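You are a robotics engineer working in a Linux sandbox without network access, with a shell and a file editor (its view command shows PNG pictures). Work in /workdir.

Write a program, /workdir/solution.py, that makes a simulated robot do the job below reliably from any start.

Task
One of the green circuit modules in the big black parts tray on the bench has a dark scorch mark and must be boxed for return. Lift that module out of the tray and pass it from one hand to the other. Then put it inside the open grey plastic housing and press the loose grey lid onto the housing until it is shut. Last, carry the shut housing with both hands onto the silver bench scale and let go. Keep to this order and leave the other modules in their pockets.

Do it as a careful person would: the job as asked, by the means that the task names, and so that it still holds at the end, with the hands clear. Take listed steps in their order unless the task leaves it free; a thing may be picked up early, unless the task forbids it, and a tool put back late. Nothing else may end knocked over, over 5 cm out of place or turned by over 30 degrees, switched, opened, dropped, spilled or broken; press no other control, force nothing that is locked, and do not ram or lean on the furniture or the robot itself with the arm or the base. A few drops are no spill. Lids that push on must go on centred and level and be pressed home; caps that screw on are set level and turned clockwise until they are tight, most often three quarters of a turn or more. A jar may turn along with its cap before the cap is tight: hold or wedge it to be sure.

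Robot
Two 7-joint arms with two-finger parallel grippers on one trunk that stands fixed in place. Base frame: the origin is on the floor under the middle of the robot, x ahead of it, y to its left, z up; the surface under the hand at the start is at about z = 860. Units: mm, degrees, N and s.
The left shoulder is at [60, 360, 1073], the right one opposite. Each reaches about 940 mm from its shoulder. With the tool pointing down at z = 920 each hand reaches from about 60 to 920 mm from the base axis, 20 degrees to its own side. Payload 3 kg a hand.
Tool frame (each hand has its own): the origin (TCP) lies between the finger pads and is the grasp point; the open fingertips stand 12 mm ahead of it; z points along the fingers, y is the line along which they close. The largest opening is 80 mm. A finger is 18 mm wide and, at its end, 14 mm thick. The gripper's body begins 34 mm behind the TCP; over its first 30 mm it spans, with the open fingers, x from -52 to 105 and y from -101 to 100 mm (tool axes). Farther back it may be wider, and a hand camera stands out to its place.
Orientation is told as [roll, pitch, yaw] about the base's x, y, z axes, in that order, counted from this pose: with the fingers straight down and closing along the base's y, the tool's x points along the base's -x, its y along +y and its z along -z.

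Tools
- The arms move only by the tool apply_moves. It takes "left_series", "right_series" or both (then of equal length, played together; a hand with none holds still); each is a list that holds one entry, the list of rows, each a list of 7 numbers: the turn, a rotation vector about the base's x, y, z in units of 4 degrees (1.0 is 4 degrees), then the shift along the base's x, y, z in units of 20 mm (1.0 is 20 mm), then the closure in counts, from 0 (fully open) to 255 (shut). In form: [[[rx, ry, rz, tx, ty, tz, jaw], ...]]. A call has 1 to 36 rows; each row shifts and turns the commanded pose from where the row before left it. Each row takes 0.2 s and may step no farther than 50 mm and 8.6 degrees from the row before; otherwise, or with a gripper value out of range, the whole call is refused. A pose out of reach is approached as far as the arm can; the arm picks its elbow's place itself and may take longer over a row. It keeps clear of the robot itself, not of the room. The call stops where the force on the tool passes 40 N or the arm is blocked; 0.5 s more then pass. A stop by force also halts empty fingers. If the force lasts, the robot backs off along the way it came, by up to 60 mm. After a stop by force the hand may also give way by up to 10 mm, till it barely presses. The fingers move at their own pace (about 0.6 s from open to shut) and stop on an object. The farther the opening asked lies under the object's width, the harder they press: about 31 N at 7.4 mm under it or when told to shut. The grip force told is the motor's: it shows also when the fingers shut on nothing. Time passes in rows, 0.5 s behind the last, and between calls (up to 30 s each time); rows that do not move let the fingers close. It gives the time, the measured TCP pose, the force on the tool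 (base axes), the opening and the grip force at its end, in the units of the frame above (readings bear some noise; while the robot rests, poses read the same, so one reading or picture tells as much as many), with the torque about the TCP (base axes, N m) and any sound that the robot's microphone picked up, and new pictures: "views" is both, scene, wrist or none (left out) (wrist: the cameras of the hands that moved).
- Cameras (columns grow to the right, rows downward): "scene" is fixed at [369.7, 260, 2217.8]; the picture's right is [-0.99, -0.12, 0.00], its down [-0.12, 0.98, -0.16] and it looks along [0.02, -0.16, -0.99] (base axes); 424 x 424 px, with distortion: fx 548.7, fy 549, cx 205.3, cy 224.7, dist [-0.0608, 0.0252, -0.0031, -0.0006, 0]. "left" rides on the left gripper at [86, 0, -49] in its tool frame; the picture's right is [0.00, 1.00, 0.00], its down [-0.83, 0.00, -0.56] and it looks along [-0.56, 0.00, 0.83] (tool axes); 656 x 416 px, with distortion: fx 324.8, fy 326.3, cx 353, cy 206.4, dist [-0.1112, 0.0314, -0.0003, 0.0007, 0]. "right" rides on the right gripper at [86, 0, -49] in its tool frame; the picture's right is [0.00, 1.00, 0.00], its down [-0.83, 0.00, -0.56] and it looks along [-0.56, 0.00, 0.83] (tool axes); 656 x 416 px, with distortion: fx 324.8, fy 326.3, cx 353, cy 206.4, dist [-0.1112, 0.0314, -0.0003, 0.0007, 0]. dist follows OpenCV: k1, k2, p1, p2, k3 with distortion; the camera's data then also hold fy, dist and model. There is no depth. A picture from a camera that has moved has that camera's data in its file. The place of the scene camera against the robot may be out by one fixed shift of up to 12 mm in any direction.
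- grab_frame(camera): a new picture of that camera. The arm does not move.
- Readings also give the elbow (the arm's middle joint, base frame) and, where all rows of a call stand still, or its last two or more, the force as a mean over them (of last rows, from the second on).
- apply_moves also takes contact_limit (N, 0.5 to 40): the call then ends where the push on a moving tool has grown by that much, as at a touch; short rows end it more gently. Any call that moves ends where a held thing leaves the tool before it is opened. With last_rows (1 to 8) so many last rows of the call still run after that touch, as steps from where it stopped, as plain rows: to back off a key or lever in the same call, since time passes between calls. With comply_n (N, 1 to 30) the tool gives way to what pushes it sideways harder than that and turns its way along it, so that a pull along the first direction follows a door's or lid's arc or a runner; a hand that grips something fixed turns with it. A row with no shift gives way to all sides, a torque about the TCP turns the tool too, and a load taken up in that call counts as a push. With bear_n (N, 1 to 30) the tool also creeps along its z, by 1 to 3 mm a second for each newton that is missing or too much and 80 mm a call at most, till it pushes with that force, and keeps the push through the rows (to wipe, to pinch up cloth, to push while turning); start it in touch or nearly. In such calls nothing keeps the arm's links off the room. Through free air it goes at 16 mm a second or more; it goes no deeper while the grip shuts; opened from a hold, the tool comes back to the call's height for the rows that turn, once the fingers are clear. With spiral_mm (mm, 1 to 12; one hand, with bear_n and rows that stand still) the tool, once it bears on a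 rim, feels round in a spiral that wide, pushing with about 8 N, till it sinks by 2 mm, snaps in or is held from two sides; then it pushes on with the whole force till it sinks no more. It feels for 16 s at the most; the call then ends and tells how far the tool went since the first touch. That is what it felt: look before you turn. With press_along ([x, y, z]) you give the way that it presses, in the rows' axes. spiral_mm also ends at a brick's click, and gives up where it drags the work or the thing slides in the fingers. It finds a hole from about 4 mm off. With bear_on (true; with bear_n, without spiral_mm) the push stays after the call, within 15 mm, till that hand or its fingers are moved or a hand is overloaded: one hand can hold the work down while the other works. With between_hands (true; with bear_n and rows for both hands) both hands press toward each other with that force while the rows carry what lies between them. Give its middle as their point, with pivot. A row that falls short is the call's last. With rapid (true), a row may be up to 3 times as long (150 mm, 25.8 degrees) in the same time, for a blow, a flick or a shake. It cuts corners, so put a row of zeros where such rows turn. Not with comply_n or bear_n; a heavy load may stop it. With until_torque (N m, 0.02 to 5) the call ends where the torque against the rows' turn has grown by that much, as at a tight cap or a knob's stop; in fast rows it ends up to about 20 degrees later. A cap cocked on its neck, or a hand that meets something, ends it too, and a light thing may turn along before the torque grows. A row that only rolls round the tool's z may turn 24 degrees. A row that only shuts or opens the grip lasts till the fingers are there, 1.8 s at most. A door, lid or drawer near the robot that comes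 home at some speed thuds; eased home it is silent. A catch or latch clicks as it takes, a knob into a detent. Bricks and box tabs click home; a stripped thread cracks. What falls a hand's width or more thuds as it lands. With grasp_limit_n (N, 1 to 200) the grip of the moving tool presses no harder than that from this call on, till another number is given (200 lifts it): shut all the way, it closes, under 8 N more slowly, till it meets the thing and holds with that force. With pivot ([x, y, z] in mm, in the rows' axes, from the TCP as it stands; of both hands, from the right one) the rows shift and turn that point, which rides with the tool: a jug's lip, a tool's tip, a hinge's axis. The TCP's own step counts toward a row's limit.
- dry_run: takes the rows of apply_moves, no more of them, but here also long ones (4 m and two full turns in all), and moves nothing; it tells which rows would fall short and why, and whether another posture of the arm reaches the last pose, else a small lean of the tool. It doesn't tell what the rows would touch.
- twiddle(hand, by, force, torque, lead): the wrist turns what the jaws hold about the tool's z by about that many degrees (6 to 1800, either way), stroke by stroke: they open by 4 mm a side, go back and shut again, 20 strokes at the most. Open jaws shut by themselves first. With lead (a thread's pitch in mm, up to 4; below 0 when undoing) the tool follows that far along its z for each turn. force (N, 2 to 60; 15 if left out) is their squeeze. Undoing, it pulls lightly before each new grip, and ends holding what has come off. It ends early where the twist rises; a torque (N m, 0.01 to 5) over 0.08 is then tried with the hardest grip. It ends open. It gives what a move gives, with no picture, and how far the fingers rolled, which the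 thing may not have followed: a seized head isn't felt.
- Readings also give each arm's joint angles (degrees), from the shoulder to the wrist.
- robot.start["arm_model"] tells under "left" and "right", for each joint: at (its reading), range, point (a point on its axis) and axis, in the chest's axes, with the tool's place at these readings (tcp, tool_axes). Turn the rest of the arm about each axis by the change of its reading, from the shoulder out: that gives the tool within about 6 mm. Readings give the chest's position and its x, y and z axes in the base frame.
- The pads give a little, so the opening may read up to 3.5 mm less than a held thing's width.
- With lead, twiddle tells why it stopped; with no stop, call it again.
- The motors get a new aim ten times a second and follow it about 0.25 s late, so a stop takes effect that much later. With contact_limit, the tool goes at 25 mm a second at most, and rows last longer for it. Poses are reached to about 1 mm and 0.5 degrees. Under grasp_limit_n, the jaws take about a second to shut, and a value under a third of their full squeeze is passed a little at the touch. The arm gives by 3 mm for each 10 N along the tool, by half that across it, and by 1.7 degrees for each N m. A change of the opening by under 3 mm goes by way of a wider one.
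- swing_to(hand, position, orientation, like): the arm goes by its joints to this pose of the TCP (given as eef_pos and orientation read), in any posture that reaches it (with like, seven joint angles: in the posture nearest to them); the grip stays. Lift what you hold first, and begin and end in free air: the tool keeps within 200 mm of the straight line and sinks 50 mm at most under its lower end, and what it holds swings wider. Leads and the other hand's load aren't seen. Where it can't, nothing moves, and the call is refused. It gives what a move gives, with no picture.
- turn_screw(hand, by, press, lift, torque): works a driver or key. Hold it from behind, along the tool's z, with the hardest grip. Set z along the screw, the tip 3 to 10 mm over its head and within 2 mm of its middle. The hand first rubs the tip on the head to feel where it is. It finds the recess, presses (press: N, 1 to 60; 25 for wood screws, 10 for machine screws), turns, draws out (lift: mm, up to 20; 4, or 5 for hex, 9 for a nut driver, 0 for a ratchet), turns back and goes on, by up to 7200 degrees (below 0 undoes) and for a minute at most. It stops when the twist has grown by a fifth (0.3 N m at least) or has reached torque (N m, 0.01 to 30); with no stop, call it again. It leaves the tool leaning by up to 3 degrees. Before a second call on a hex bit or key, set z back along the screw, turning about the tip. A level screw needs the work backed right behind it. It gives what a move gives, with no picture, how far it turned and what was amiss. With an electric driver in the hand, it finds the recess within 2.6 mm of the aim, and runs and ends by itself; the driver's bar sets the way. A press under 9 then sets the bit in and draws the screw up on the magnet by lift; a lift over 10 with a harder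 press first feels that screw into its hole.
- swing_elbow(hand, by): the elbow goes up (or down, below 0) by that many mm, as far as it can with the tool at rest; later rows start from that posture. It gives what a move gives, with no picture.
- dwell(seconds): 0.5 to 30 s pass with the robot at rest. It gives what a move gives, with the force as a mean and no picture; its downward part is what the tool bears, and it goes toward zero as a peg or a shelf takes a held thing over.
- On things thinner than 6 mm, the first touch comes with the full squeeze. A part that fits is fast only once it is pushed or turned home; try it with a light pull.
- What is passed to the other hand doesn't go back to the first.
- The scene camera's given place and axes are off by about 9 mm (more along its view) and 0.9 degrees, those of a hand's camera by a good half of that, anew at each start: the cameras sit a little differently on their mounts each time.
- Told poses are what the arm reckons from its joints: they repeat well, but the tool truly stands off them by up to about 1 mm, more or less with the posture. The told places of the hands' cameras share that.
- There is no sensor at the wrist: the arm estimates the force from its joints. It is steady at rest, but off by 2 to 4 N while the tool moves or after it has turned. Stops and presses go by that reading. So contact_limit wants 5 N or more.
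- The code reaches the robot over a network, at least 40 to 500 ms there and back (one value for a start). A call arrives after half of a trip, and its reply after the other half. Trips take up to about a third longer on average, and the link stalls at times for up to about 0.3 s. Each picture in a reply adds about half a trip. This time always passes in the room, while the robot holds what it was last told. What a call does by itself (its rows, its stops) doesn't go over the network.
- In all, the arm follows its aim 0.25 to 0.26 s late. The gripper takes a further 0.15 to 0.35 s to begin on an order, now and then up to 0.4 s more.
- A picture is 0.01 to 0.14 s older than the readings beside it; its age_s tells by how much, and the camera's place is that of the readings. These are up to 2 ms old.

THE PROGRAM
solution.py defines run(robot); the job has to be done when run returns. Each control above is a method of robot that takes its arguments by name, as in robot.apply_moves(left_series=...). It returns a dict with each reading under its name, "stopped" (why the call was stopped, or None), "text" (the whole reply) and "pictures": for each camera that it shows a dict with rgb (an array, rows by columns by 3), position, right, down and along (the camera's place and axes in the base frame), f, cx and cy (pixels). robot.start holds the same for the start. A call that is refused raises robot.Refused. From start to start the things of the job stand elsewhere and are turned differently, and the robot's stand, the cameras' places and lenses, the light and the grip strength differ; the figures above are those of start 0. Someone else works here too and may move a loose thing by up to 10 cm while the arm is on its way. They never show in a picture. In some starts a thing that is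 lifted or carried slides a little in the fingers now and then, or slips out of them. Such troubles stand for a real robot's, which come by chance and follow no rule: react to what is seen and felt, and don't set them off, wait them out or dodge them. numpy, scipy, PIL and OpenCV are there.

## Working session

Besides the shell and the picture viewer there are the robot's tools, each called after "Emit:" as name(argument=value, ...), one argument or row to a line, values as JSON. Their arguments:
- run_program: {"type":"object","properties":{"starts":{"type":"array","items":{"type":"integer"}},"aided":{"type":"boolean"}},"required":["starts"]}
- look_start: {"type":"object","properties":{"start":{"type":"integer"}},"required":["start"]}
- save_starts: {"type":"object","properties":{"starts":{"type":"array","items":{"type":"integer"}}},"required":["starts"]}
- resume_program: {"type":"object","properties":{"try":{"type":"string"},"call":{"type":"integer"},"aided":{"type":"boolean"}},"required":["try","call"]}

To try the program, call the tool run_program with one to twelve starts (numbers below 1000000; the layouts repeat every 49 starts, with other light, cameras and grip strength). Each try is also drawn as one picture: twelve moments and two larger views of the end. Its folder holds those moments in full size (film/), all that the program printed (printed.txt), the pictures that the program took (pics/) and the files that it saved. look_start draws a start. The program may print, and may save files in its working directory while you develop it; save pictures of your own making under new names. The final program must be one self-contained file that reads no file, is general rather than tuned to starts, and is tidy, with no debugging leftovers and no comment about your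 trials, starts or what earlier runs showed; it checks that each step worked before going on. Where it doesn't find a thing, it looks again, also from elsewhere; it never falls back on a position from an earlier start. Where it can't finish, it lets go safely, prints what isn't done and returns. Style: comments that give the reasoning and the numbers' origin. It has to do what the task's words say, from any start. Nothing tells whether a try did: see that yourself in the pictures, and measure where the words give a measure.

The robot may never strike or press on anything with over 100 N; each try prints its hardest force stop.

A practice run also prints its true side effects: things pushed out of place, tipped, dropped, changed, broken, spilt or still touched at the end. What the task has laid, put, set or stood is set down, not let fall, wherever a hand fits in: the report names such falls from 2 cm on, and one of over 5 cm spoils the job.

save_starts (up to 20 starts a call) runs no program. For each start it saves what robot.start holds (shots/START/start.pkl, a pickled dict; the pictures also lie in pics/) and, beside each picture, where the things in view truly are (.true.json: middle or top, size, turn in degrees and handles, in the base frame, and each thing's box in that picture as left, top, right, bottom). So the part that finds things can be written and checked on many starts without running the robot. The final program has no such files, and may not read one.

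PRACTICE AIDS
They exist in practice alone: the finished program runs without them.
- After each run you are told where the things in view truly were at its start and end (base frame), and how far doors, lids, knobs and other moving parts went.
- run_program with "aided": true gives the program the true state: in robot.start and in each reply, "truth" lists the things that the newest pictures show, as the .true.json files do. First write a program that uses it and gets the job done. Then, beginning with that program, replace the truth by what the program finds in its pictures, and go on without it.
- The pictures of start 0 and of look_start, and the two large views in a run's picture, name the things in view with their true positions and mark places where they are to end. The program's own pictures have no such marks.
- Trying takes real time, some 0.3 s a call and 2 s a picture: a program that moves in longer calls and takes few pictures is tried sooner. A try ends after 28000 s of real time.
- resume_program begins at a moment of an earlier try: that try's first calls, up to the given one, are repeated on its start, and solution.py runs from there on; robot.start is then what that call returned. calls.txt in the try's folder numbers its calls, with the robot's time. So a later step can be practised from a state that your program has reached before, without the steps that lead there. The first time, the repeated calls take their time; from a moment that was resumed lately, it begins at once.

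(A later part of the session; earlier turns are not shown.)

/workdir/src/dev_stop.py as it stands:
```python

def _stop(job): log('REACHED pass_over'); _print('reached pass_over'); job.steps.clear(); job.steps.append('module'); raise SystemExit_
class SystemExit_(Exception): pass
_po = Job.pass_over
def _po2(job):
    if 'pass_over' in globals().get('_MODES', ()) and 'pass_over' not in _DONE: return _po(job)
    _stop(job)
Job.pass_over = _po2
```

```bash
cd /workdir && grep -n "def shove\|def around\|HOLLOW" src/p5_job.py && ls src tools && OMP_NUM_THREADS=1 python3 tools/mkresume.py 024_start197 86 && ./build.sh dev_log.py dev_resume.py dev_stop.py
```

```text
25:HOLLOW = {'tray': (26, 60), 'housing': (3, FLOOR)}
319:    def around(self, name):
324:            boxes += hollow(box, *HOLLOW[other]) if inside and other in HOLLOW else [box]
327:    def shove(self, hand, name):
src:
dev_drop.py
dev_dropset.py
dev_log.py
dev_mode.py
dev_stop.py
p1_geo.py
p2_arms.py
p3_sight.py
p4_plan.py
p5_job.py

tools:
armgap.py
armgap2.py
base.py
calib.py
cam.py
drops.py
ev.py
exp.py
grid.py
lay.py
mkresume.py
mont.py
plansim.py
plantest.py
probe1.py
probe2.py
sub.py
t_cal.py
t_cand.py
t_dim.py
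t_find.py
t_multi.py
t_rect.py
t_seat.py
t_sep.py
t_track.py
tab.py
vis.py
1811 ../solution.py
```

```bash
cd /workdir; ls; wc -l src/*.py solution.py
```

```text
__pycache__
build.sh
pics
runs
shots
solution.py
src
src_014
src_019
start0
tools
view
    34 src/dev_drop.py
    27 src/dev_dropset.py
   105 src/dev_log.py
     1 src/dev_mode.py
     7 src/dev_resume.py
     8 src/dev_stop.py
   245 src/p1_geo.py
   107 src/p2_arms.py
   485 src/p3_sight.py
   133 src/p4_plan.py
   721 src/p5_job.py
  1811 solution.py
  3684 total
```

```bash
cd /workdir; cat src/p1_geo.py src/p2_arms.py
```

```text
"""Box the scorched module, shut the housing and carry it onto the bench scale.

Lengths are in mm and angles in degrees. Poses are 4x4 matrices in the base frame.
"""
import itertools
import re
from collections import namedtuple
from contextlib import suppress

import cv2
import numpy as np
import scipy.fft
from scipy.ndimage import gaussian_filter, gaussian_filter1d, map_coordinates
from scipy.optimize import least_squares
from scipy.spatial.transform import Rotation

LEFT, RIGHT = 'left', 'right'
HANDS = (LEFT, RIGHT)
OTHER = {LEFT: RIGHT, RIGHT: LEFT}
BENCH = 860.0


class Setback(Exception):
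    """A step did not go as planned; the job looks afresh and goes on from what it sees."""


class FellShort(Setback):
    """An arm could not quite reach a pose."""


# ---------------------------------------------------------------- poses

inv = np.linalg.inv
DOWN = np.diag([-1.0, 1.0, -1.0, 1.0])      # the tool at orientation [0, 0, 0]


def frame(x=0.0, y=0.0, z=0.0, yaw=0.0, pitch=0.0, roll=0.0):
    pose = np.eye(4)
    pose[:3, :3] = Rotation.from_euler('xyz', [roll, pitch, yaw], degrees=True).as_matrix()
    pose[:3, 3] = x, y, z
    return pose


def twist(step):
    """The pose of a shift and a rotation vector, six numbers."""
    pose = np.eye(4)
    pose[:3, :3] = Rotation.from_rotvec(step[3:], degrees=True).as_matrix()
    pose[:3, 3] = step[:3]
    return pose


def untwist(pose):
    return np.r_[pose[:3, 3], Rotation.from_matrix(pose[:3, :3]).as_rotvec(degrees=True)]


def apart(one, other):
    """Distance and angle between two poses."""
    step = untwist(inv(one) @ other)
    return np.linalg.norm(step[:3]), np.linalg.norm(step[3:])


def tip(x, y, z, yaw=0.0, pitch=0.0):
    """The tool with the middle of its fingertips (12 ahead of the TCP) at x, y, z.

    At yaw 0 the camera is on the -x side; a positive pitch raises it.
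    """
    return frame(x, y, z, yaw, pitch) @ DOWN @ frame(z=-12)


def up(pose, height):
    return frame(z=height) @ pose


def carry(pose, points):
    """Points given in a frame, or in each of several, told in that frame's parent."""
    return points @ np.swapaxes(pose[..., :3, :3], -1, -2) + pose[..., None, :3, 3]


def wrap(angle):
    return (angle + 180) % 360 - 180


def yaw_of(pose):
    return np.degrees(np.arctan2(pose[1, 0], pose[0, 0]))


def tilt_of(pose):
    return np.degrees(np.arccos(np.clip(pose[2, 2], -1, 1)))


def level(pose):
    return frame(*pose[:3, 3], yaw_of(pose))


def facing(pose, other):
    """The pose or its half turn, whichever is nearer the other: the open housing looks alike in both."""
    return pose if pose[:3, 0] @ other[:3, 0] > 0 else pose @ frame(yaw=180)


def way_between(start, end, bow=0.0):
    """Level poses from one to another, on a line that bows out along x by so much."""
    turn = wrap(yaw_of(end) - yaw_of(start))
    return np.array([frame(*start[:3, 3] + share * (end[:3, 3] - start[:3, 3])
                           + (bow * np.sin(np.pi * share), 0, 0), yaw_of(start) + share * turn)
                     for share in np.linspace(0, 1, 9)])


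# ---------------------------------------------------------------- the parts and how they are held
# Sizes are those of the parts themselves. Each frame lies under the middle of its part, the
# lid's on top of it. The module's connector and the lid's window are both on the +y side.

HOUSING = np.array([51.0, 64.0, 38.0])      # half width, half length, height
LID = np.array([55.0, 68.0, 10.0])
SCALE = np.array([85.0, 110.0, 18.0])
FLOOR = 4.0                                 # the housing's floor
SHUT = 41.5                                 # top of the shut lid: the walls and its plate
TARE_BUTTON = np.array([55.0, -85.5, 18.0])
TRAY_HEIGHT, TESTER_HEIGHT, STAND_HEIGHT = 105.0, 73.0, 48.0
TRAVEL = BENCH + TRAY_HEIGHT + 25           # what is higher than this passes over all on the bench

Grip = namedtuple('Grip', 'pose opening width')     # tool in the part's frame, jaws open, jaws shut

# The connector (44 x 16, top at 30) is all that stands out of a pocket (17 deep). Holding its -x
# end and leaning that way leaves the notched side of the board free for the other hand.
CONNECTOR = Grip(tip(-28, 43, 20, 0, -14), 30, 15.6)
# The board is 86 x 112, but only 74 across from its notch: the one span that the jaws can take.
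NOTCH = Grip(tip(28, -18.5, 4, 180, -17), 80, 73.5)
# One finger in the lid's window, the other on its edge. The camera is raised clear of the tray.
WINDOW = Grip(tip(33.5, 45.6, -5, -90, 18), 56, 43.0)
# Of a module that lies face down: across the tab beside the notch, leaning far out to turn it over.
TAB = Grip(tip(16, 40, 5, 90, 56) @ frame(z=12), 68, 54.0)


def variants(pitches, *grips):
    """Grips either way round and at each pitch, raised by as much as a fingertip's corner then dips."""
    return [Grip(tip(x, y, z + 8 * abs(np.sin(np.radians(pitch))), yaw + half, pitch), opening, width)
            for pitch in pitches for x, y, z, yaw, opening, width in grips for half in (0, 180)]


# Grips by which a part that has slipped out can be moved to where those above have room. It may
# lean on something, so a pitch lets the hand stay upright. They go across or along the connector,
# across the tab or from the notch; from the lid's window to its side or its end, or spread in it.
PITCHES = (0, 18, -18, 36, -36)
LID_GRIPS = (33.5, 44.5, -6, 90, 56, 43.0), (-15, 62.2, -6, 0, 22, 11.5), (-16, 44.3, -5.5, 90, 10, 25.0)
SPARE_GRIPS = {
    'module': variants(PITCHES, *((x, 43, 18, 0, 30, 15.6) for x in (-15, -28, -2)),
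                       (-15.6, 43, 16, 90, 60, 45.5), (-16, 38, 2, 90, 68, 54.0), (28, -18.5, 2, 0, 80, 73.5)),
    'module back': variants(PITCHES, (16, 38, -3, 90, 68, 54.0), (-28, -18.5, 0, 0, 80, 73.5)),
    'lid': variants(PITCHES[:3], *LID_GRIPS)}

# A finger (14 thick) does not fit in the 4.5 gap between module and wall. So the module goes in
# +y edge first, tilted just so far that the finger on its -y edge stays over the wall. With the
# low edge at y = 52, the tilted connector and the high edge both clear the walls by about 3.
SEAT = frame(-41.5, 53, FLOOR) @ twist([0, 0, 0, -13.5, -7.5, 0]) @ frame(43, -56, 0)


# ---------------------------------------------------------------- room for the arms

SHOULDER = {LEFT: np.array([60.0, 360.0, 1073.0]), RIGHT: np.array([60.0, -360.0, 1073.0])}
# An obstacle: a rectangle, grown all round by a radius, that stands up to a z in the base frame.
Box = namedtuple('Box', 'pose half_x half_y radius top')


def hand_points(opening):
    """Points on the hull of the gripper, in the tool frame."""
    def swept(profile, ys):
        return [(x, y, z) for x, z in profile for y in ys]
    pad = opening / 2
    points = swept([(-9, 12), (9, 12), (-9, -5), (9, -5)], (-pad - 14, -pad, pad, pad + 14))
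    points += swept([(-11, -23), (11, -23)], (-pad - 25, pad + 25))
    points += swept([(s * x, z) for s in (-1, 1) for x, z in ((17, -34), (27, -55), (32, -80))],
                    np.linspace(-101, 101, 9))                                   # body
    points += swept([(-52, -45), (-52, -83)], (-17, 17))                         # block at its back
    points += swept([(90, -47), (72, -56), (110, -70), (90, -83)], (-25, 0, 25))  # camera
    points += [(50 * np.cos(a), 50 * np.sin(a), z)
               for a in np.arange(8) * np.pi / 4 for z in (-105, -170)]          # wrist
    return np.array(points, float)


def lowest(pose, opening=80):
    return carry(pose, hand_points(opening))[:, 2].min()


def outline(half_x, half_y, z=0.0):
    """Points round a rectangle, about 25 apart."""
    xs, ys = (np.linspace(-half, half, int(half / 12) + 2) for half in (half_x, half_y))
    return np.array([(x, y, z) for x in xs for y in ys if abs(x) == half_x or abs(y) == half_y])


def outside(excess):
    """Signed distance from a box, given by how much each coordinate exceeds the box's."""
    return np.linalg.norm(np.maximum(excess, 0), axis=-1) + np.minimum(excess.max(-1), 0)


def clearance(poses, points, boxes):
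    """For each pose, the least distance from the points that it carries to any of the boxes.

    Heights are known twice as well as places on the bench, so a gap overhead counts double.
    """
    least = np.full(np.shape(poses)[:-2], 200.0)
    for box in boxes:
        local = carry(inv(box.pose) @ poses, points)
        out = np.abs(local[..., :2]) - (box.half_x, box.half_y)
        out = np.stack([outside(out) - box.radius, 2 * (local[..., 2] + box.pose[2, 3] - box.top)], -1)
        least = np.minimum(least, outside(out).min(-1))
    return least


def hollow(box, wall, floor):
    """An open box as its four walls, of this thickness, and a floor so high over the bench."""
    x, y = box.half_x + box.radius, box.half_y + box.radius
    return [box._replace(top=BENCH + floor),
            *(Box(box.pose @ frame(x=side * (x - wall / 2)), wall / 2, y, 0, box.top) for side in (-1, 1)),
            *(Box(box.pose @ frame(y=side * (y - wall / 2)), x, wall / 2, 0, box.top) for side in (-1, 1))]


def wrist_of(hand, poses):
    """The last joint's place and the wrist's middle (207 behind the TCP, then 88 aside)."""
    along = poses[..., :3, 2]
    joint = poses[..., :3, 3] - 207 * along
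    aside = SHOULDER[hand] - joint
    aside -= (aside * along).sum(-1, keepdims=True) * along
    return joint, joint + 88 * aside / np.linalg.norm(aside, axis=-1, keepdims=True)


def in_reach(hand, poses):
    """Whether the arm can take these poses in its natural posture, elbow up.

    Stretched, shoulder and wrist are 719 apart. The last joint ranges from -209 to 119, which
    leaves a gap of 16 to each side of 135; 20 more allow for where the arm puts its elbow.
    """
    joint, wrist = wrist_of(hand, poses)
    stretch = np.linalg.norm(wrist - SHOULDER[hand], axis=-1)
    x, y = ((poses[..., :3, axis] * (wrist - joint)).sum(-1) for axis in (0, 1))
    roll = np.degrees(np.arctan2(y, x)) * (1 if hand == LEFT else -1)
    return (stretch > 200) & (stretch < 708) & (np.abs(wrap(roll - 135)) > 36)


def room(hand, poses, opening, boxes):
    """The gripper's clearance at these poses; far below zero where the arm cannot get there."""
    # The robot holds the hand 150 off the other shoulder and its upper arm, and the wrist's middle 260.
    shoulder = SHOULDER[OTHER[hand]]
    least = np.minimum(clearance(poses, hand_points(opening), [*boxes, Box(frame(*shoulder), 0, 0, 150, 2000)]),
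                       np.linalg.norm(wrist_of(hand, poses)[1] - shoulder, axis=-1) - 260)
    return np.where(in_reach(hand, poses), least, -200.0)


# ---------------------------------------------------------------- moving the arms

def split(hand, pose):
    """An orientation as a lean (rotation vector) and a yaw that lies in the last joint's range."""
    along = pose[:3, 2]
    axis = np.cross([0, 0, -1], along)
    sine = np.linalg.norm(axis)
    lean = axis / max(sine, 1e-9) * np.degrees(np.arctan2(sine, -along[2]))
    bearing = pose[:2, 3] - SHOULDER[hand][:2]
    middle = np.degrees(np.arctan2(bearing[1], bearing[0])) + (-45 if hand == LEFT else 45)
    yaw = yaw_of(twist([0, 0, 0, *-lean]) @ pose @ DOWN)
    return np.r_[lean, middle + wrap(yaw - middle)]


def join(place, angles):
    return twist([*place, *angles[:3]]) @ frame(yaw=angles[3]) @ DOWN


class Arms:
    """Turns poses into rows, and keeps the latest readings."""

    def __init__(self, robot):
        self.robot = robot
        self.now = robot.start
        self.jaw = {hand: 0 for hand in HANDS}
        self.sound = None   # the last that was heard of the lid: 'snap' as it shuts, 'pop' as it opens

    def pose(self, hand):
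        roll, pitch, yaw = self.now[hand + '_orientation']
        return frame(*self.now[hand + '_eef_pos'], yaw, pitch, roll) @ DOWN

    def width(self, hand):
        return self.now[hand + '_gripper_width']

    def listen(self, reply):
        for sound in re.findall('snap|pop', reply['text'].partition('heard:')[2].partition('\n')[0]):
            self.sound = sound
        return reply

    def rows(self, ways, step):
        """Rows through each hand's poses, at most step mm and 7.5 degrees (of 8.6 allowed) each.

        Down among the things it is 8 mm at most: a stop comes 0.25 s late, and the 10 mm that are
        then still to come add 33 N to the 40 at which the robot stops.
        """
        rows = {hand: [] for hand in ways}
        for leg in range(len(next(iter(ways.values()))) - 1):
            ends = {hand: [np.r_[pose[:3, 3], split(hand, pose)] for pose in way[leg:leg + 2]]
                    for hand, way in ways.items()}
            pace = min(step, 8) if any(lowest(way[leg + 1]) < TRAVEL - 5 for way in ways.values()) else step
            count = int(np.ceil(max(max(np.linalg.norm((b - a)[:3]) / pace,
                                        (np.linalg.norm((b - a)[3:6]) + abs((b - a)[6])) / 7.5)
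                                    for a, b in ends.values())))
            for hand, (a, b) in ends.items():
                poses = [join(point[:3], point[3:]) for point in np.linspace(a, b, count + 1)]
                for before, after in zip(poses, poses[1:]):
                    turn = untwist(after @ inv(before))[3:]
                    shift = after[:3, 3] - before[:3, 3]
                    rows[hand].append([*(turn / 4).tolist(), *(shift / 20).tolist(), self.jaw[hand]])
        return rows

    def play(self, rows, **options):
        """Plays rows, 36 to a call, and tells why the robot stopped early, if it did."""
        for first in range(0, len(next(iter(rows.values()))), 36):
            series = {hand + '_series': [rows[hand][first:first + 36]] for hand in rows}
            self.now = self.listen(self.robot.apply_moves(**series, **options))
            if self.now['stopped']:
                return self.now['stopped']
        return None

    def move(self, ways, step=40):
        """Takes each hand through its poses, where nothing is to be met."""
        stopped = self.play(self.rows({hand: [self.pose(hand), *ways[hand]] for hand in ways}, step))
        if stopped:
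            raise Setback(f'a move was stopped ({stopped})')
        for hand, way in ways.items():
            distance, angle = apart(self.pose(hand), way[-1])
            if distance > 8 or angle > 4:
                raise FellShort(f'the {hand} hand fell short by {distance:.0f} mm')

    def feel(self, ways, limit=6, step=2.5):
        """Goes through the poses till a touch, and returns how many mm were left to go.

        A stop comes 0.25 s late, which at 2.5 a row is 3 mm, or some 10 N more.
        """
        self.play(self.rows({hand: [self.pose(hand), *ways[hand]] for hand in ways}, step),
                  contact_limit=limit)
        return max(apart(self.pose(hand), way[-1])[0] for hand, way in ways.items())

    def wound(self, hand):
        """The arm picks its own elbow, and over many moves its third joint can wind up to a stop."""
        return abs(self.now[hand + '_joint angles'][2])

    def unwind(self, hand):
        """Swings a parked arm back to the posture with the elbow on top and that joint at zero."""
        if self.wound(hand) > 25:
            self.now = self.listen(self.robot.swing_to(
                hand=hand, position=list(self.now[hand + '_eef_pos']),
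                orientation=list(self.now[hand + '_orientation']), like=[-23, -28, 0, 141, 0, 68, -23]))

    def jaws(self, openings, squeeze=200):
        """Sets the openings (0: shut and squeeze). The fingers need up to 0.75 + 0.6 s for it."""
        for hand, opening in openings.items():
            self.jaw[hand] = round(255 * (1 - opening / 80))
        self.play({hand: [[0] * 6 + [self.jaw[hand]]] * 6 for hand in openings}, grasp_limit_n=squeeze)
```

```bash
cd /workdir; cat src/p3_sight.py
```

```text
# ---------------------------------------------------------------- what the parts look like

# Points on a part's edges, the edges' directions there, the blocks (two corners each) that may
# hide them, and the height of the face by which the part is searched for.
Model = namedtuple('Model', 'points tangents blocks face')


def polygon(corners, z, rounding=2.0):
    """Points 3 apart along the sides, short of the corners, each with its side's direction."""
    rows = []
    for a, b in zip(np.array(corners, float), np.roll(corners, -1, 0)):
        length = np.linalg.norm(b - a)
        along = (b - a) / length
        rows += [(*a + s * along, z, *along, 0)
                 for s in np.linspace(rounding, length - rounding, int((length - 2 * rounding) / 3) + 1)]
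    return rows


def rectangle(x0, x1, y0, y1, z, rounding=2.0):
    return polygon([(x0, y0), (x1, y0), (x1, y1), (x0, y1)], z, rounding)


def border(half_x, half_y, z, rounding=2.0):
    return rectangle(-half_x, half_x, -half_y, half_y, z, rounding)


def circle(x, y, radius, z):
    return [(x + radius * np.cos(a), y + radius * np.sin(a), z, -np.sin(a), np.cos(a), 0)
            for a in np.arange(16) * np.pi / 8]


def posts(corners, *heights):
    return [(x, y, z, 0, 0, 1) for x, y in corners for z in heights]


def solid(*blocks):
    """Blocks given as x0, x1, y0, y1, z0, z1."""
    return np.array(blocks, float).reshape(-1, 3, 2).swapaxes(1, 2)


def model(edges, blocks, face):
    edges = np.array(edges, float)
    return Model(edges[:, :3], edges[:, 3:], solid(*blocks), face)


def lid_model(top, edges=(), blocks=()):
    """Plate (3 thick), skirt, window and label."""
    window = (-43.2, 11, 32.3, 56.2)
    round_window = ((-54.5, 54.5, -67.5, 32.3), (-54.5, 54.5, 56.2, 67.5),
                    (-54.5, -43.2, 0, 60), (11, 54.5, 0, 60))
    return model([*border(54.5, 67.5, top), *border(55, 68, top - 10, 5), *rectangle(*window, top),
                  *rectangle(*window, top - 3), *rectangle(4, 44.4, -64.5, -46.1, top), *edges],
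                 [*((*sides, top - 10, top) for sides in round_window), *blocks], top)


def module_model(edges):
    """The board, the coil on it, and further edges."""
    return model([*polygon(BOARD, 10), *circle(-26, -26, 10, 16), *edges],
                 [(-43, 43, -56, 18, 0, 10), (-43, 11, -56, 56, 0, 10), (-33, -19, -33, -19, 10, 16),
                  *((*sides, 10, top) for *sides, top in COMPONENTS)], 10)


BOARD = [(-43, -56), (43, -56), (43, 18), (11, 18), (11, 56), (-43, 56)]
# Sides and top of the connector, the shielding can, the white block and the large chip.
COMPONENTS = [(-38.6, 7.3, 34.3, 52, 30), (19, 37.8, -47.6, -25.8, 14.8),
              (19.7, 32.8, -3.6, 7.3, 14.8), (-23.1, -1, 4.2, 20.2, 13.2)]
MODELS = {
    'housing': model(border(50.6, 63.5, 38, 7) + border(47.5, 60.4, 38, 5) + border(50.6, 63.5, 0, 7),
                     [(-50.6, -47.5, -63.5, 63.5, 0, 38), (47.5, 50.6, -63.5, 63.5, 0, 38),
                      (-50.6, 50.6, -63.5, -60.4, 0, 38), (-50.6, 50.6, 60.4, 63.5, 0, 38),
                      (-50.6, 50.6, -63.5, 63.5, 0, FLOOR)], 38),
    'lid': lid_model(0),
    'shut housing': lid_model(SHUT, border(50.6, 63.5, 0, 7), [(-50.6, 50.6, -63.5, 63.5, 0, 38)]),
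    'scale': model(border(83.4, 108.4, 18.5, 18) + rectangle(-30, 30, -98, -74, 18.5)       # plate, display
                   + circle(*TARE_BUTTON[:2], 9, 18.5), [(-83.4, 83.4, -108.4, 108.4, 0, 18.5)], 18.5),
    'module': module_model([row for top in COMPONENTS for row in rectangle(*top)]
                           + rectangle(-36.5, 5.2, 36.1, 49.9, 30) + circle(-26, -26, 7.4, 16.3)),
    # Face down, the module is a bare board, and has a frame of its own that is turned over with it.
    'module back': model([row for z in (0, 10) for row in polygon(np.multiply(BOARD, (-1, 1)), z)],
                         [(-43, 43, -56, 18, 0, 10), (-11, 43, -56, 56, 0, 10)], 10),
    # From the hand that holds it, the module is seen nearly edge-on: its sides tell the most.
    'module side': module_model(polygon(BOARD, 0) + polygon(BOARD, 8.4) + circle(-26, -26, 10, 10)
                                + posts(BOARD, *np.linspace(1.5, 7, 9)))}
# A finger in the tool frame, counted from its pad's face: the end, and the shank that slants out.
FINGER = solid((-9, 9, 0, 15, -6, 12), (-10, 10, 6, 25, -20, -3), (-11, 11, 12, 40, -34, -18))


def hidden(points, eye, blocks):
    """Which points have one of the blocks between them and the eye."""
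    rays = (eye - points)[:, None]
    rays = np.where(np.abs(rays) < 1e-6, 1e-6, rays)
    # The blocks are taken a little small, so that they do not hide their own edges.
    low, high = ((blocks[:, side] + inset - points[:, None]) / rays for side, inset in ((0, 0.3), (1, -0.3)))
    enter, leave = np.minimum(low, high).max(-1), np.maximum(low, high).min(-1)
    return ((enter < leave) & (leave > 0) & (enter < 1)).any(1)


# ---------------------------------------------------------------- pictures

class Shot:
    """A hand camera's picture, with the parts of it that the fingers cover."""

    def __init__(self, picture, tool, opening, mount):
        self.rgb = picture['rgb'].astype(np.float32)
        self.told = frame(*picture['position'])
        axes = np.column_stack([picture['right'], picture['down'], picture['along']])
        self.told[:3, :3] = Rotation.from_matrix(axes).as_matrix()
        self.focus = np.array([picture['f'], picture['fy']])
        self.middle = np.array([picture['cx'], picture['cy']])
        self.distortion = picture['dist']
        self.fingers = [tool @ frame(yaw=half) @ frame(y=opening / 2) for half in (0, 180)]
        self.aim(mount)

    def aim(self, mount):
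        """Sets how far the camera truly sits off its told place, if that is known yet."""
        self.pose, self.doubt = (self.told, 8.0) if mount is None else (self.told @ mount, 1.5)
        self.in_the_way = []
        self.free = np.ones(self.rgb.shape[:2], np.float32)
        for finger in self.fingers:
            self.cover(finger, FINGER)

    def project(self, points):
        """Pixels of points in the base frame; far outside the picture for those behind it."""
        local = carry(inv(self.pose), points)
        x, y = (np.clip(local[..., i] / np.maximum(local[..., 2], 1), -2, 2) for i in (0, 1))
        k1, k2, p1, p2, k3 = self.distortion
        r2 = x * x + y * y
        gain = 1 + r2 * (k1 + r2 * (k2 + r2 * k3)) + 2 * p1 * y + 2 * p2 * x
        return np.stack([x * gain + p2 * r2, y * gain + p1 * r2], -1) * self.focus + self.middle

    def cover(self, pose, blocks):
        """Notes something that stands in front of what is looked for."""
        self.in_the_way.append((pose, blocks))
        for block in blocks:
            corners = self.project(carry(pose, np.array(list(itertools.product(*block.T)))))
            cv2.fillConvexPoly(self.free, cv2.convexHull(corners.astype(np.int32)), 0)

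    def sees(self, points, pose, blocks):
        """Which of a part's points are in the picture, and not behind itself or anything else."""
        pixels = self.project(carry(pose, points))
        seen = ((pixels > 3) & (pixels < np.array(self.free.shape[::-1]) - 4)).all(1)
        for place, solid_ in [(pose, blocks), *self.in_the_way]:
            seen &= ~hidden(carry(inv(place) @ pose, points), (inv(place) @ self.pose)[:3, 3], solid_)
        return seen

    def colours(self, pixels):
        return cv2.remap(self.rgb, pixels.astype(np.float32), None, cv2.INTER_LINEAR,
                         borderMode=cv2.BORDER_REPLICATE)

    def plan_view(self, xs, ys, plane):
        """What lies in a frame's xy plane, drawn square on: colours, and where it is seen."""
        grid = np.stack(np.broadcast_arrays(xs[:, None], ys, 0), -1)
        pixels = self.project(carry(plane, grid)).astype(np.float32)
        return self.colours(pixels), cv2.remap(self.free, pixels, None, cv2.INTER_LINEAR) > 0.99

    def patch(self, model, pose, x0, x1, y0, y1):
        """Colours at those points of a patch of a part's face that are in view, 2 apart."""
        points = np.array([(x, y, model.face + 0.5)
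                           for x in np.arange(x0, x1 + 1, 2) for y in np.arange(y0, y1 + 1, 2)])
        return self.colours(self.project(carry(pose, points))[None])[0, self.sees(points, pose, model.blocks)]


def bench_colour(shot, below=np.inf):
    """The bench is neutral and light, and fills most of a picture from above."""
    colours = shot.rgb[(shot.free > 0) & (shot.rgb.max(-1) < below)]
    low, high = np.percentile(colours[:, 1], (60, 90))
    return np.median(colours[(colours[:, 1] >= low) & (colours[:, 1] <= high)], 0)


class Camera:
    """A hand's camera. Its colour cast is taken from its first picture, which is of the bench."""

    def __init__(self, arms, hand):
        self.arms, self.hand = arms, hand
        self.mount = self.cast = None

    def shot(self):
        picture = self.arms.listen(self.arms.robot.grab_frame(camera=self.hand))['pictures'][self.hand]
        shot = Shot(picture, self.arms.pose(self.hand), self.arms.width(self.hand), self.mount)
        if self.cast is None:
            self.cast = bench_colour(shot, below=250)       # what is clipped has lost its colour
        shot.rgb *= self.cast[1] / self.cast
        return shot


def greenish(colours):
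    """A board has 12 % less blue than green, the bench as much and the tray 8 % more.

    What glares till it is clipped may be of any colour.
    """
    red, green, blue = np.moveaxis(colours, -1, 0)
    return (blue < 0.945 * green) & (blue > 0.7 * green) & (red < 1.04 * green) & (green > 50) | (green > 245)


# ---------------------------------------------------------------- finding and measuring a part

FAINT = 0.015       # change of brightness per pixel, as a share, at which an edge counts half
# Support for a pose. Chance edges give up to 0.3, and the best look-alike in a picture about 0.5;
# glare and shadow leave the true pose between 0.5 and 0.85.
SLIGHT, FAIR, GOOD, CERTAIN = 0.3, 0.4, 0.5, 0.64


def edge_field(colours, seen):
    """Thin edges as complex numbers, the direction doubled: both flanks count alike, texture cancels."""
    dx, dy = np.gradient(np.log(cv2.GaussianBlur(colours.mean(-1), (0, 0), 0.8) + 15))
    slope = (dx + 1j * dy) * cv2.erode(seen.astype(np.uint8), np.ones((5, 5)))
    size = np.abs(slope)
    across = np.array([dx, dy]) / (size + 1e-9)
    crest = size >= np.maximum(*(map_coordinates(size, np.indices(size.shape) + way * across, order=1)
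                                 for way in (-1, 1)))
    return gaussian_filter(crest * slope ** 2 / (size ** 2 + FAINT ** 2), 1.2)


def candidates(model, shot, plane, reach):
    """Scores and poses, in a frame's xy plane and near its origin, of faces that lie along edges.

    One FFT per yaw scores every place, on cells of 3 mm. Each quarter turn keeps its own peaks,
    since a rectangle scores fairly well when turned by that much.
    """
    ticks = np.arange(-reach, reach, 1.5)
    colours, seen = shot.plan_view(ticks, ticks, plane @ frame(z=model.face))
    field = edge_field(colours, seen)[::2, ::2].astype(np.complex64)
    shape = [scipy.fft.next_fast_len(size + 47) for size in field.shape]    # room for the largest part
    spectrum = scipy.fft.fft2(field, shape)
    on_face = model.points[:, 2] == model.face
    places, tangents = (v[on_face, 0] + 1j * v[on_face, 1] for v in (model.points, model.tangents))

    def scores(yaw):
        turn = np.exp(1j * np.radians(yaw))
        template = np.zeros(shape, np.complex64)
        cells = -places * turn / 3
        np.add.at(template, (np.rint(cells.real).astype(int), np.rint(cells.imag).astype(int)),
                  -np.conj(tangents * turn) ** 2)
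        return scipy.fft.ifft2(spectrum * scipy.fft.fft2(template)).real[:len(field), :len(field.T)]
    peaks = []
    for yaws in np.arange(-45, 315, 3).reshape(4, -1):
        maps = np.array([scores(yaw) for yaw in yaws])
        best = maps.max(0) * seen[::2, ::2]
        peaks += [(best[i, j] / len(places), ticks[2 * i], ticks[2 * j], 0, yaws[maps[:, i, j].argmax()])
                  for i, j in np.argwhere((best == cv2.dilate(best, np.ones((11, 11)))) & (best > 0))]
    return ((peak[0], plane @ frame(*peak[1:])) for peak in sorted(peaks, reverse=True))


def clues(model, pose, shot, slack):
    """Looks across each visible point of the model for edges nearby that run the same way.

    Returns, per point: its edge's direction, how a small twist of the part moves it across that
    (pixels per mm or degree), and the offsets (pixels) and strengths (0 to 1) of the five best edges.
    """
    places = carry(pose, model.points)
    pixels = shot.project(places)
    ahead = shot.project(places + 0.1 * model.tangents @ pose[:3, :3].T) - pixels
    per_mm = shot.focus[0] / np.maximum(carry(inv(shot.pose), places)[:, 2], 1)
    length = np.linalg.norm(ahead, axis=1)
    keep = shot.sees(model.points, pose, model.blocks) & (length > 0.025 * per_mm)      # not end-on
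    if not keep.any():
        return [np.zeros((0, size)) for size in (3, 6, 5, 5)]
    # The models are good to a few tenths of a mm, so no step needs to be finer than half a mm.
    step = np.maximum(per_mm[keep] / 2, 1)[:, None]
    pixels, along = pixels[keep], ahead[keep] / length[keep, None] * step
    across = along[:, ::-1] * (1, -1)
    nudges = np.array([twist(nudge) for nudge in np.eye(6) * 0.1])
    rates = ((shot.project(carry(pose @ nudges, model.points[keep])) - pixels) * across).sum(-1).T / 0.1 / step ** 2
    reach = np.clip(2.5 * np.linalg.norm(rates * slack, axis=1), 4, 60)[:, None]
    offsets = np.arange(-np.ceil(reach.max()) - 2, np.ceil(reach.max()) + 2.1, 0.5)
    lines = pixels[:, None] + offsets[:, None] * across[:, None]
    strips = np.array([shot.colours(lines + shift * along[:, None]) for shift in range(-3, 4)])
    strips = gaussian_filter1d(strips, 1.2, axis=2)
    profiles = strips.mean(0)
    light = np.linalg.norm(profiles, axis=-1) + 25
    slopes = np.linalg.norm(np.gradient(profiles, 0.5, axis=1), axis=-1) / light
    unevenness = np.linalg.norm(strips.std(0), axis=-1) / light      # along the edge
    before, here, after = slopes[:, :-2], slopes[:, 1:-1], slopes[:, 2:]
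    peak = (here > before) & (here >= after) & (np.abs(offsets[1:-1]) < reach)
    strengths = peak * here ** 2 / (here ** 2 + FAINT ** 2 + (1.5 * unevenness[:, 1:-1]) ** 2)
    offsets = offsets[1:-1] + 0.25 * (after - before) / np.maximum(2 * here - before - after, 1e-6)
    best = np.argsort(-strengths * np.exp(-0.5 * (offsets / reach) ** 2), axis=1)[:, :5]
    return model.tangents[keep], rates, *(np.take_along_axis(values, best, 1) for values in (offsets, strengths))


def fit(model, guess, shots, slack):
    """The pose near the guess whose edges lie on those of the pictures, and what share of them does.

    Slack tells how far off the guess may be, in mm and degrees about the part's own axes. A rim
    has two edges close together, and a plain descent may settle on the wrong one. So each round
    sets out from many scattered poses and keeps the best, with a narrower window each time.
    """
    slack, pose = np.array(slack, float), guess
    prior = np.diag(slack ** -2.0)
    noise = np.random.default_rng(0).standard_normal((120, 6))
    noise[0] = 0
    for scatter, windows in ((25, (8, 5, 3, 2)), (5, (3, 2, 1.4, 1)), (2, (1.4, 1, 0.8)), (0, (0.8, 0.7, 0.7))):
        found = [clues(model, pose, shot, slack if scatter > 2 else slack / 4) for shot in shots]
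        tangents, rates, offsets, strengths = (np.concatenate(values) for values in zip(*found))
        if len(rates) < 20:
            return guess, 0.0
        home = untwist(inv(pose) @ guess)
        steps = np.zeros((1, 6))
        if scatter:
            spread = inv(rates.T @ rates / len(rates) / scatter ** 2 + prior)
            steps = noise @ np.linalg.cholesky(spread).T
        for window in windows:
            misses = offsets - (steps @ rates.T)[..., None]
            pulls = strengths * np.exp(-0.5 * (misses / window) ** 2)
            # Neighbouring points share their errors, so eight of them count as one.
            pulls /= (pulls.sum(-1, keepdims=True) + 0.3) * window ** 2 * 8
            normal = np.einsum('mn,ni,nj->mij', pulls.sum(-1), rates, rates, optimize=True) + prior
            right = (pulls * offsets).sum(-1) @ rates + prior @ home
            steps = np.linalg.solve(normal, right[..., None])[..., 0]
        misses = offsets - (steps @ rates.T)[..., None]
        support = (strengths * np.exp(-0.5 * (misses / max(window, 1)) ** 2)).max(-1)
        best = np.argmax(support.sum(1) / 8 - 0.5 * (((steps - home) / slack) ** 2).sum(1))
        pose = pose @ twist(steps[best])
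    # A part that has shifted along one pair of its sides still fits those, so the worse pair counts.
    runs = tangents[:, :2] ** 2
    return pose, (support[best] @ runs / (runs.sum(0) + 3)).min()


def marked(name, pose, shot):
    """Whether the face shows what marks this part out."""
    def tone(*sides, rank=50):
        greens = shot.patch(MODELS[name], pose, *sides)[:, 1]
        return np.percentile(greens, rank) if len(greens) > 8 else np.nan
    if name == 'module':        # green along the edges, and scorched in the middle
        margin = np.concatenate([shot.patch(MODELS[name], pose, *sides)
                                 for sides in ((-34, 32, -54, -50), (18, 34, 11, 15), (-24, 0, 23, 25))])
        return (len(margin) > 20 and greenish(margin).mean() > 0.5
                and tone(-20, 8, -14, -6) < 0.7 * np.median(margin[:, 1]))
    if name == 'module back':   # green all over, where parts cover a quarter of a module's face
        face = shot.patch(MODELS[name], pose, -36, 36, -50, 12)
        return len(face) > 200 and greenish(face).mean() > 0.9
    if name == 'scale':
        # The button is at 0.2 to 0.75 of the plate beside it. Reflections can take the bare plate
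        # down to 0.7 as well, so the button must also beat the like place at the other end.
        button = tone(46, 64, -94, -77, rank=15) / tone(35, 43, -95, -75)
        bare = tone(-64, -46, 77, 94, rank=15) / tone(-43, -35, 75, 95)
        return button < min(0.82, 0.9 * np.nan_to_num(bare, nan=0.7))
    if name == 'housing':
        return True
    # The lid has a white label, and is plain where the open housing would show the module.
    face = shot.patch(MODELS[name], pose, -46, 46, -40, 24)[:, 1]
    grey = tone(20, 44, -42, -30)
    return (len(face) > 200 and np.ptp(np.percentile(face, (5, 95))) < 0.9 * np.median(face)
            and tone(30, 43, -63, -48) > min(1.25 * grey, (grey + 255) / 2))


def likely(name, pose, shot):
    """A quick test of a rough pose: a sixth of the 1400 points on a board, at the least, are green."""
    return 'module' not in name or greenish(shot.patch(MODELS[name], pose, -40, 40, -52, 16)).sum() > 200


def sightings(name, shot, heights, allowed, least):
    """The level poses, best first, at which the picture shows the part with at least this support."""
    model, found = MODELS[name], []
    for z in heights:
        reach = (z + model.face - shot.pose[2, 3]) / shot.pose[2, 2]
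        plane = frame(*(shot.pose @ frame(z=reach))[:2, 3], z)
        guesses = (pose for _, pose in candidates(model, shot, plane, reach)
                   if allowed(pose) and likely(name, pose, shot))
        for guess in itertools.islice(guesses, 12 if name == 'module' else 6):
            pose, support = fit(model, guess, [shot], (4, 4, shot.doubt, 0.7, 0.7, 2.5))
            if support > least and marked(name, pose, shot):
                if support > CERTAIN:
                    return [pose]
                found.append((support, pose))
    return [pose for _, pose in sorted(found, key=lambda pair: -pair[0])]


# The slants at which a fallen part is searched for. None is over 15 degrees from the nearest.
SLANTS = [frame(yaw=yaw, pitch=tilt) for tilt, count in ((0, 1), (20, 6), (40, 12), (60, 12))
          for yaw in np.arange(count) * 360 / count]


def squareness(shot, pose):
    """How squarely a picture looks on a frame's xy plane: 1 from in front, 0 from its side."""
    eye = (inv(pose) @ shot.pose)[:3, 3]
    return eye[2] / np.linalg.norm(eye)


def confirm(name, guess, shots):
    """The pose near the guess on which pictures from several sides agree, and its support.

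    A single picture tells a slant poorly; together they leave a wrong one little support.
    """
    pose = fit(MODELS[name], guess, shots, (5, 5, 8, 5, 5, 2.5))[0]
    pose, support = fit(MODELS[name], pose, shots, (2, 2, 2, 2, 2, 1))
    marks = [marked(name, pose, shot) for shot in shots if squareness(shot, pose) > 0.5]
    return pose, support * (sum(marks) > len(marks) / 3)


def search(name, shots, place):
    """The best supported pose, at any slant, of a part that lies near this place; and its support."""
    rough = []
    for slant, offset in itertools.product(SLANTS, range(-90, 91, 18)):
        plane = frame(*place[:2], BENCH + 50) @ slant @ frame(z=offset)
        shot = max(shots, key=lambda shot: squareness(shot, plane))
        rough += [(score, pose, shot) for score, pose in itertools.islice(candidates(MODELS[name], shot, plane, 190), 8)
                  if BENCH - 8 < pose[2, 3] < TRAVEL and likely(name, pose, shot)]
    tried, found = [], [(frame(*place), 0.0)]
    for _, guess, shot in sorted(rough, key=lambda entry: -entry[0]):
        if len(tried) < 35 and all(max(apart(guess, other)) > 14 for other in tried):
            tried.append(guess)
            found.append(confirm(name, fit(MODELS[name], guess, [shot], (6, 6, 12, 10, 10, 4))[0], shots))
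    return max(found, key=lambda pair: pair[1])


def solve_mount(shots, poses):
    """The camera's true place on its mount, from a level thing on the bench as fitted in each shot.

    Returns that, the thing's pose, and the worst misfit in units of a fit's usual error.
    """
    seen = [inv(shot.pose) @ pose for shot, pose in zip(shots, poses)]

    def misfit(values):
        thing = frame(*values[6:8], BENCH, values[8])
        errors = [untwist(inv(thing) @ shot.told @ twist(values[:6]) @ relative) / (0.5, 0.5, 0.7, 0.3, 0.3, 0.15)
                  for shot, relative in zip(shots, seen)]
        return np.r_[np.ravel(errors), values[:6] / (4, 4, 9, 0.5, 0.5, 0.5)]
    result = least_squares(misfit, [0] * 6 + [*poses[0][:2, 3], yaw_of(poses[0])], loss='soft_l1')
    return twist(result.x[:6]), frame(*result.x[6:8], BENCH, result.x[8]), np.abs(result.fun).max()


def find_mount(shots, housing):
    """A camera sits some 5 mm and half a degree off its told place, and more along its view.

    Seen from all round, the housing must stay in one place and on the bench, which tells that
    error to about 1 mm. The views are taken in one by one, each looked into where those before it
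    put the housing. From 6 too near or too far, the rim's inner edge passes for its outer one on
    two sides. So the search sets out from several distances, and the best supported end wins.
    """
    ends = []
    for nearer in range(-20, 21, 5):
        mount, place = frame(z=nearer), frame(*housing[:2, 3], BENCH, yaw_of(housing))
        for count in range(1, len(shots) + 2):
            slack = (4, 4, 2.5, 0.7, 0.7, 1) if count <= len(shots) else (1.5, 1.5, 1.5, 0.5, 0.5, 0.5)
            for shot in shots:
                shot.aim(mount)
            poses, supports = zip(*(fit(MODELS['housing'], place, [shot], slack) for shot in shots[:count]))
            mount, place, misfit = solve_mount(shots[:count], poses)
        ends.append((np.mean(supports) - 0.01 * misfit, min(supports), misfit, mount))
    _, support, misfit, mount = max(ends, key=lambda end: end[0])
    if support < GOOD or misfit > 4:
        raise Setback('the views of the housing disagree')
    return mount


def largest_blob(mask):
    """The largest patch of a mask, or an empty mask if all are mere specks."""
    mask = cv2.morphologyEx(mask.astype(np.uint8), cv2.MORPH_OPEN, np.ones((5, 5)))
    _, labels, stats, _ = cv2.connectedComponentsWithStats(mask)
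    areas = np.r_[0, stats[1:, cv2.CC_STAT_AREA]]
    return (labels == areas.argmax()) & (areas.max() > 400)


def furniture(shot):
    """The x of the bench's near edge, and the boxes of tray and tester, which stand square to it.

    None, if the picture does not show them.
    """
    xs, ys = np.arange(50, 1000, 2.0), shot.pose[1, 3] + np.arange(-400, 450, 2.0)
    colours, seen = shot.plan_view(xs, ys, frame(z=BENCH))
    light = np.median(np.where(seen, colours[..., 1], 0), 1)
    edge = xs[3 + np.argmax((light[6:] - light[:-6]) * light[6:])]      # from dim floor to light bench
    behind = (xs > edge + 100)[:, None]
    # The tray's outline is that of its foot or of its rim, which stands out 19 farther all round.
    front, left = -np.inf, np.inf
    for z, overhang in ((BENCH, 19), (BENCH + TRAY_HEIGHT, 0)):
        colours, seen = shot.plan_view(xs, ys, frame(z=z))
        _, green, blue = np.moveaxis(cv2.blur(colours, (3, 3)), -1, 0)
        tray = largest_blob(seen & behind & (green < 0.52 * bench_colour(shot)[1])
                            & (blue > 0.97 * green) & (blue < 1.3 * green))
        if not tray.any():
            return None
        front = max(front, np.percentile(xs[tray.argmax(0)[tray.any(0)]], 30) - overhang)
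        left = min(left, np.percentile(ys[::-1][tray[:, ::-1].argmax(1)[tray.any(1)]], 80) + overhang)
    # The tester's blue panel lies 55 up, in a case that is 20 longer and 12 wider.
    colours, seen = shot.plan_view(xs, ys, frame(z=BENCH + 55))
    rows, columns = np.nonzero(largest_blob(seen & behind & (colours[..., 2] > 1.6 * colours[..., 0] + 10)))
    if not rows.size:
        return None
    near, right = xs[rows.min()] - 20, ys[columns.min()] - 12
    return edge, {'tray': Box(frame(front + 300, left - 400, BENCH), 285, 385, 15, BENCH + TRAY_HEIGHT),
                  'tester': Box(frame(near + 150, right + 130, BENCH), 150, 130, 0, BENCH + TESTER_HEIGHT)}
```

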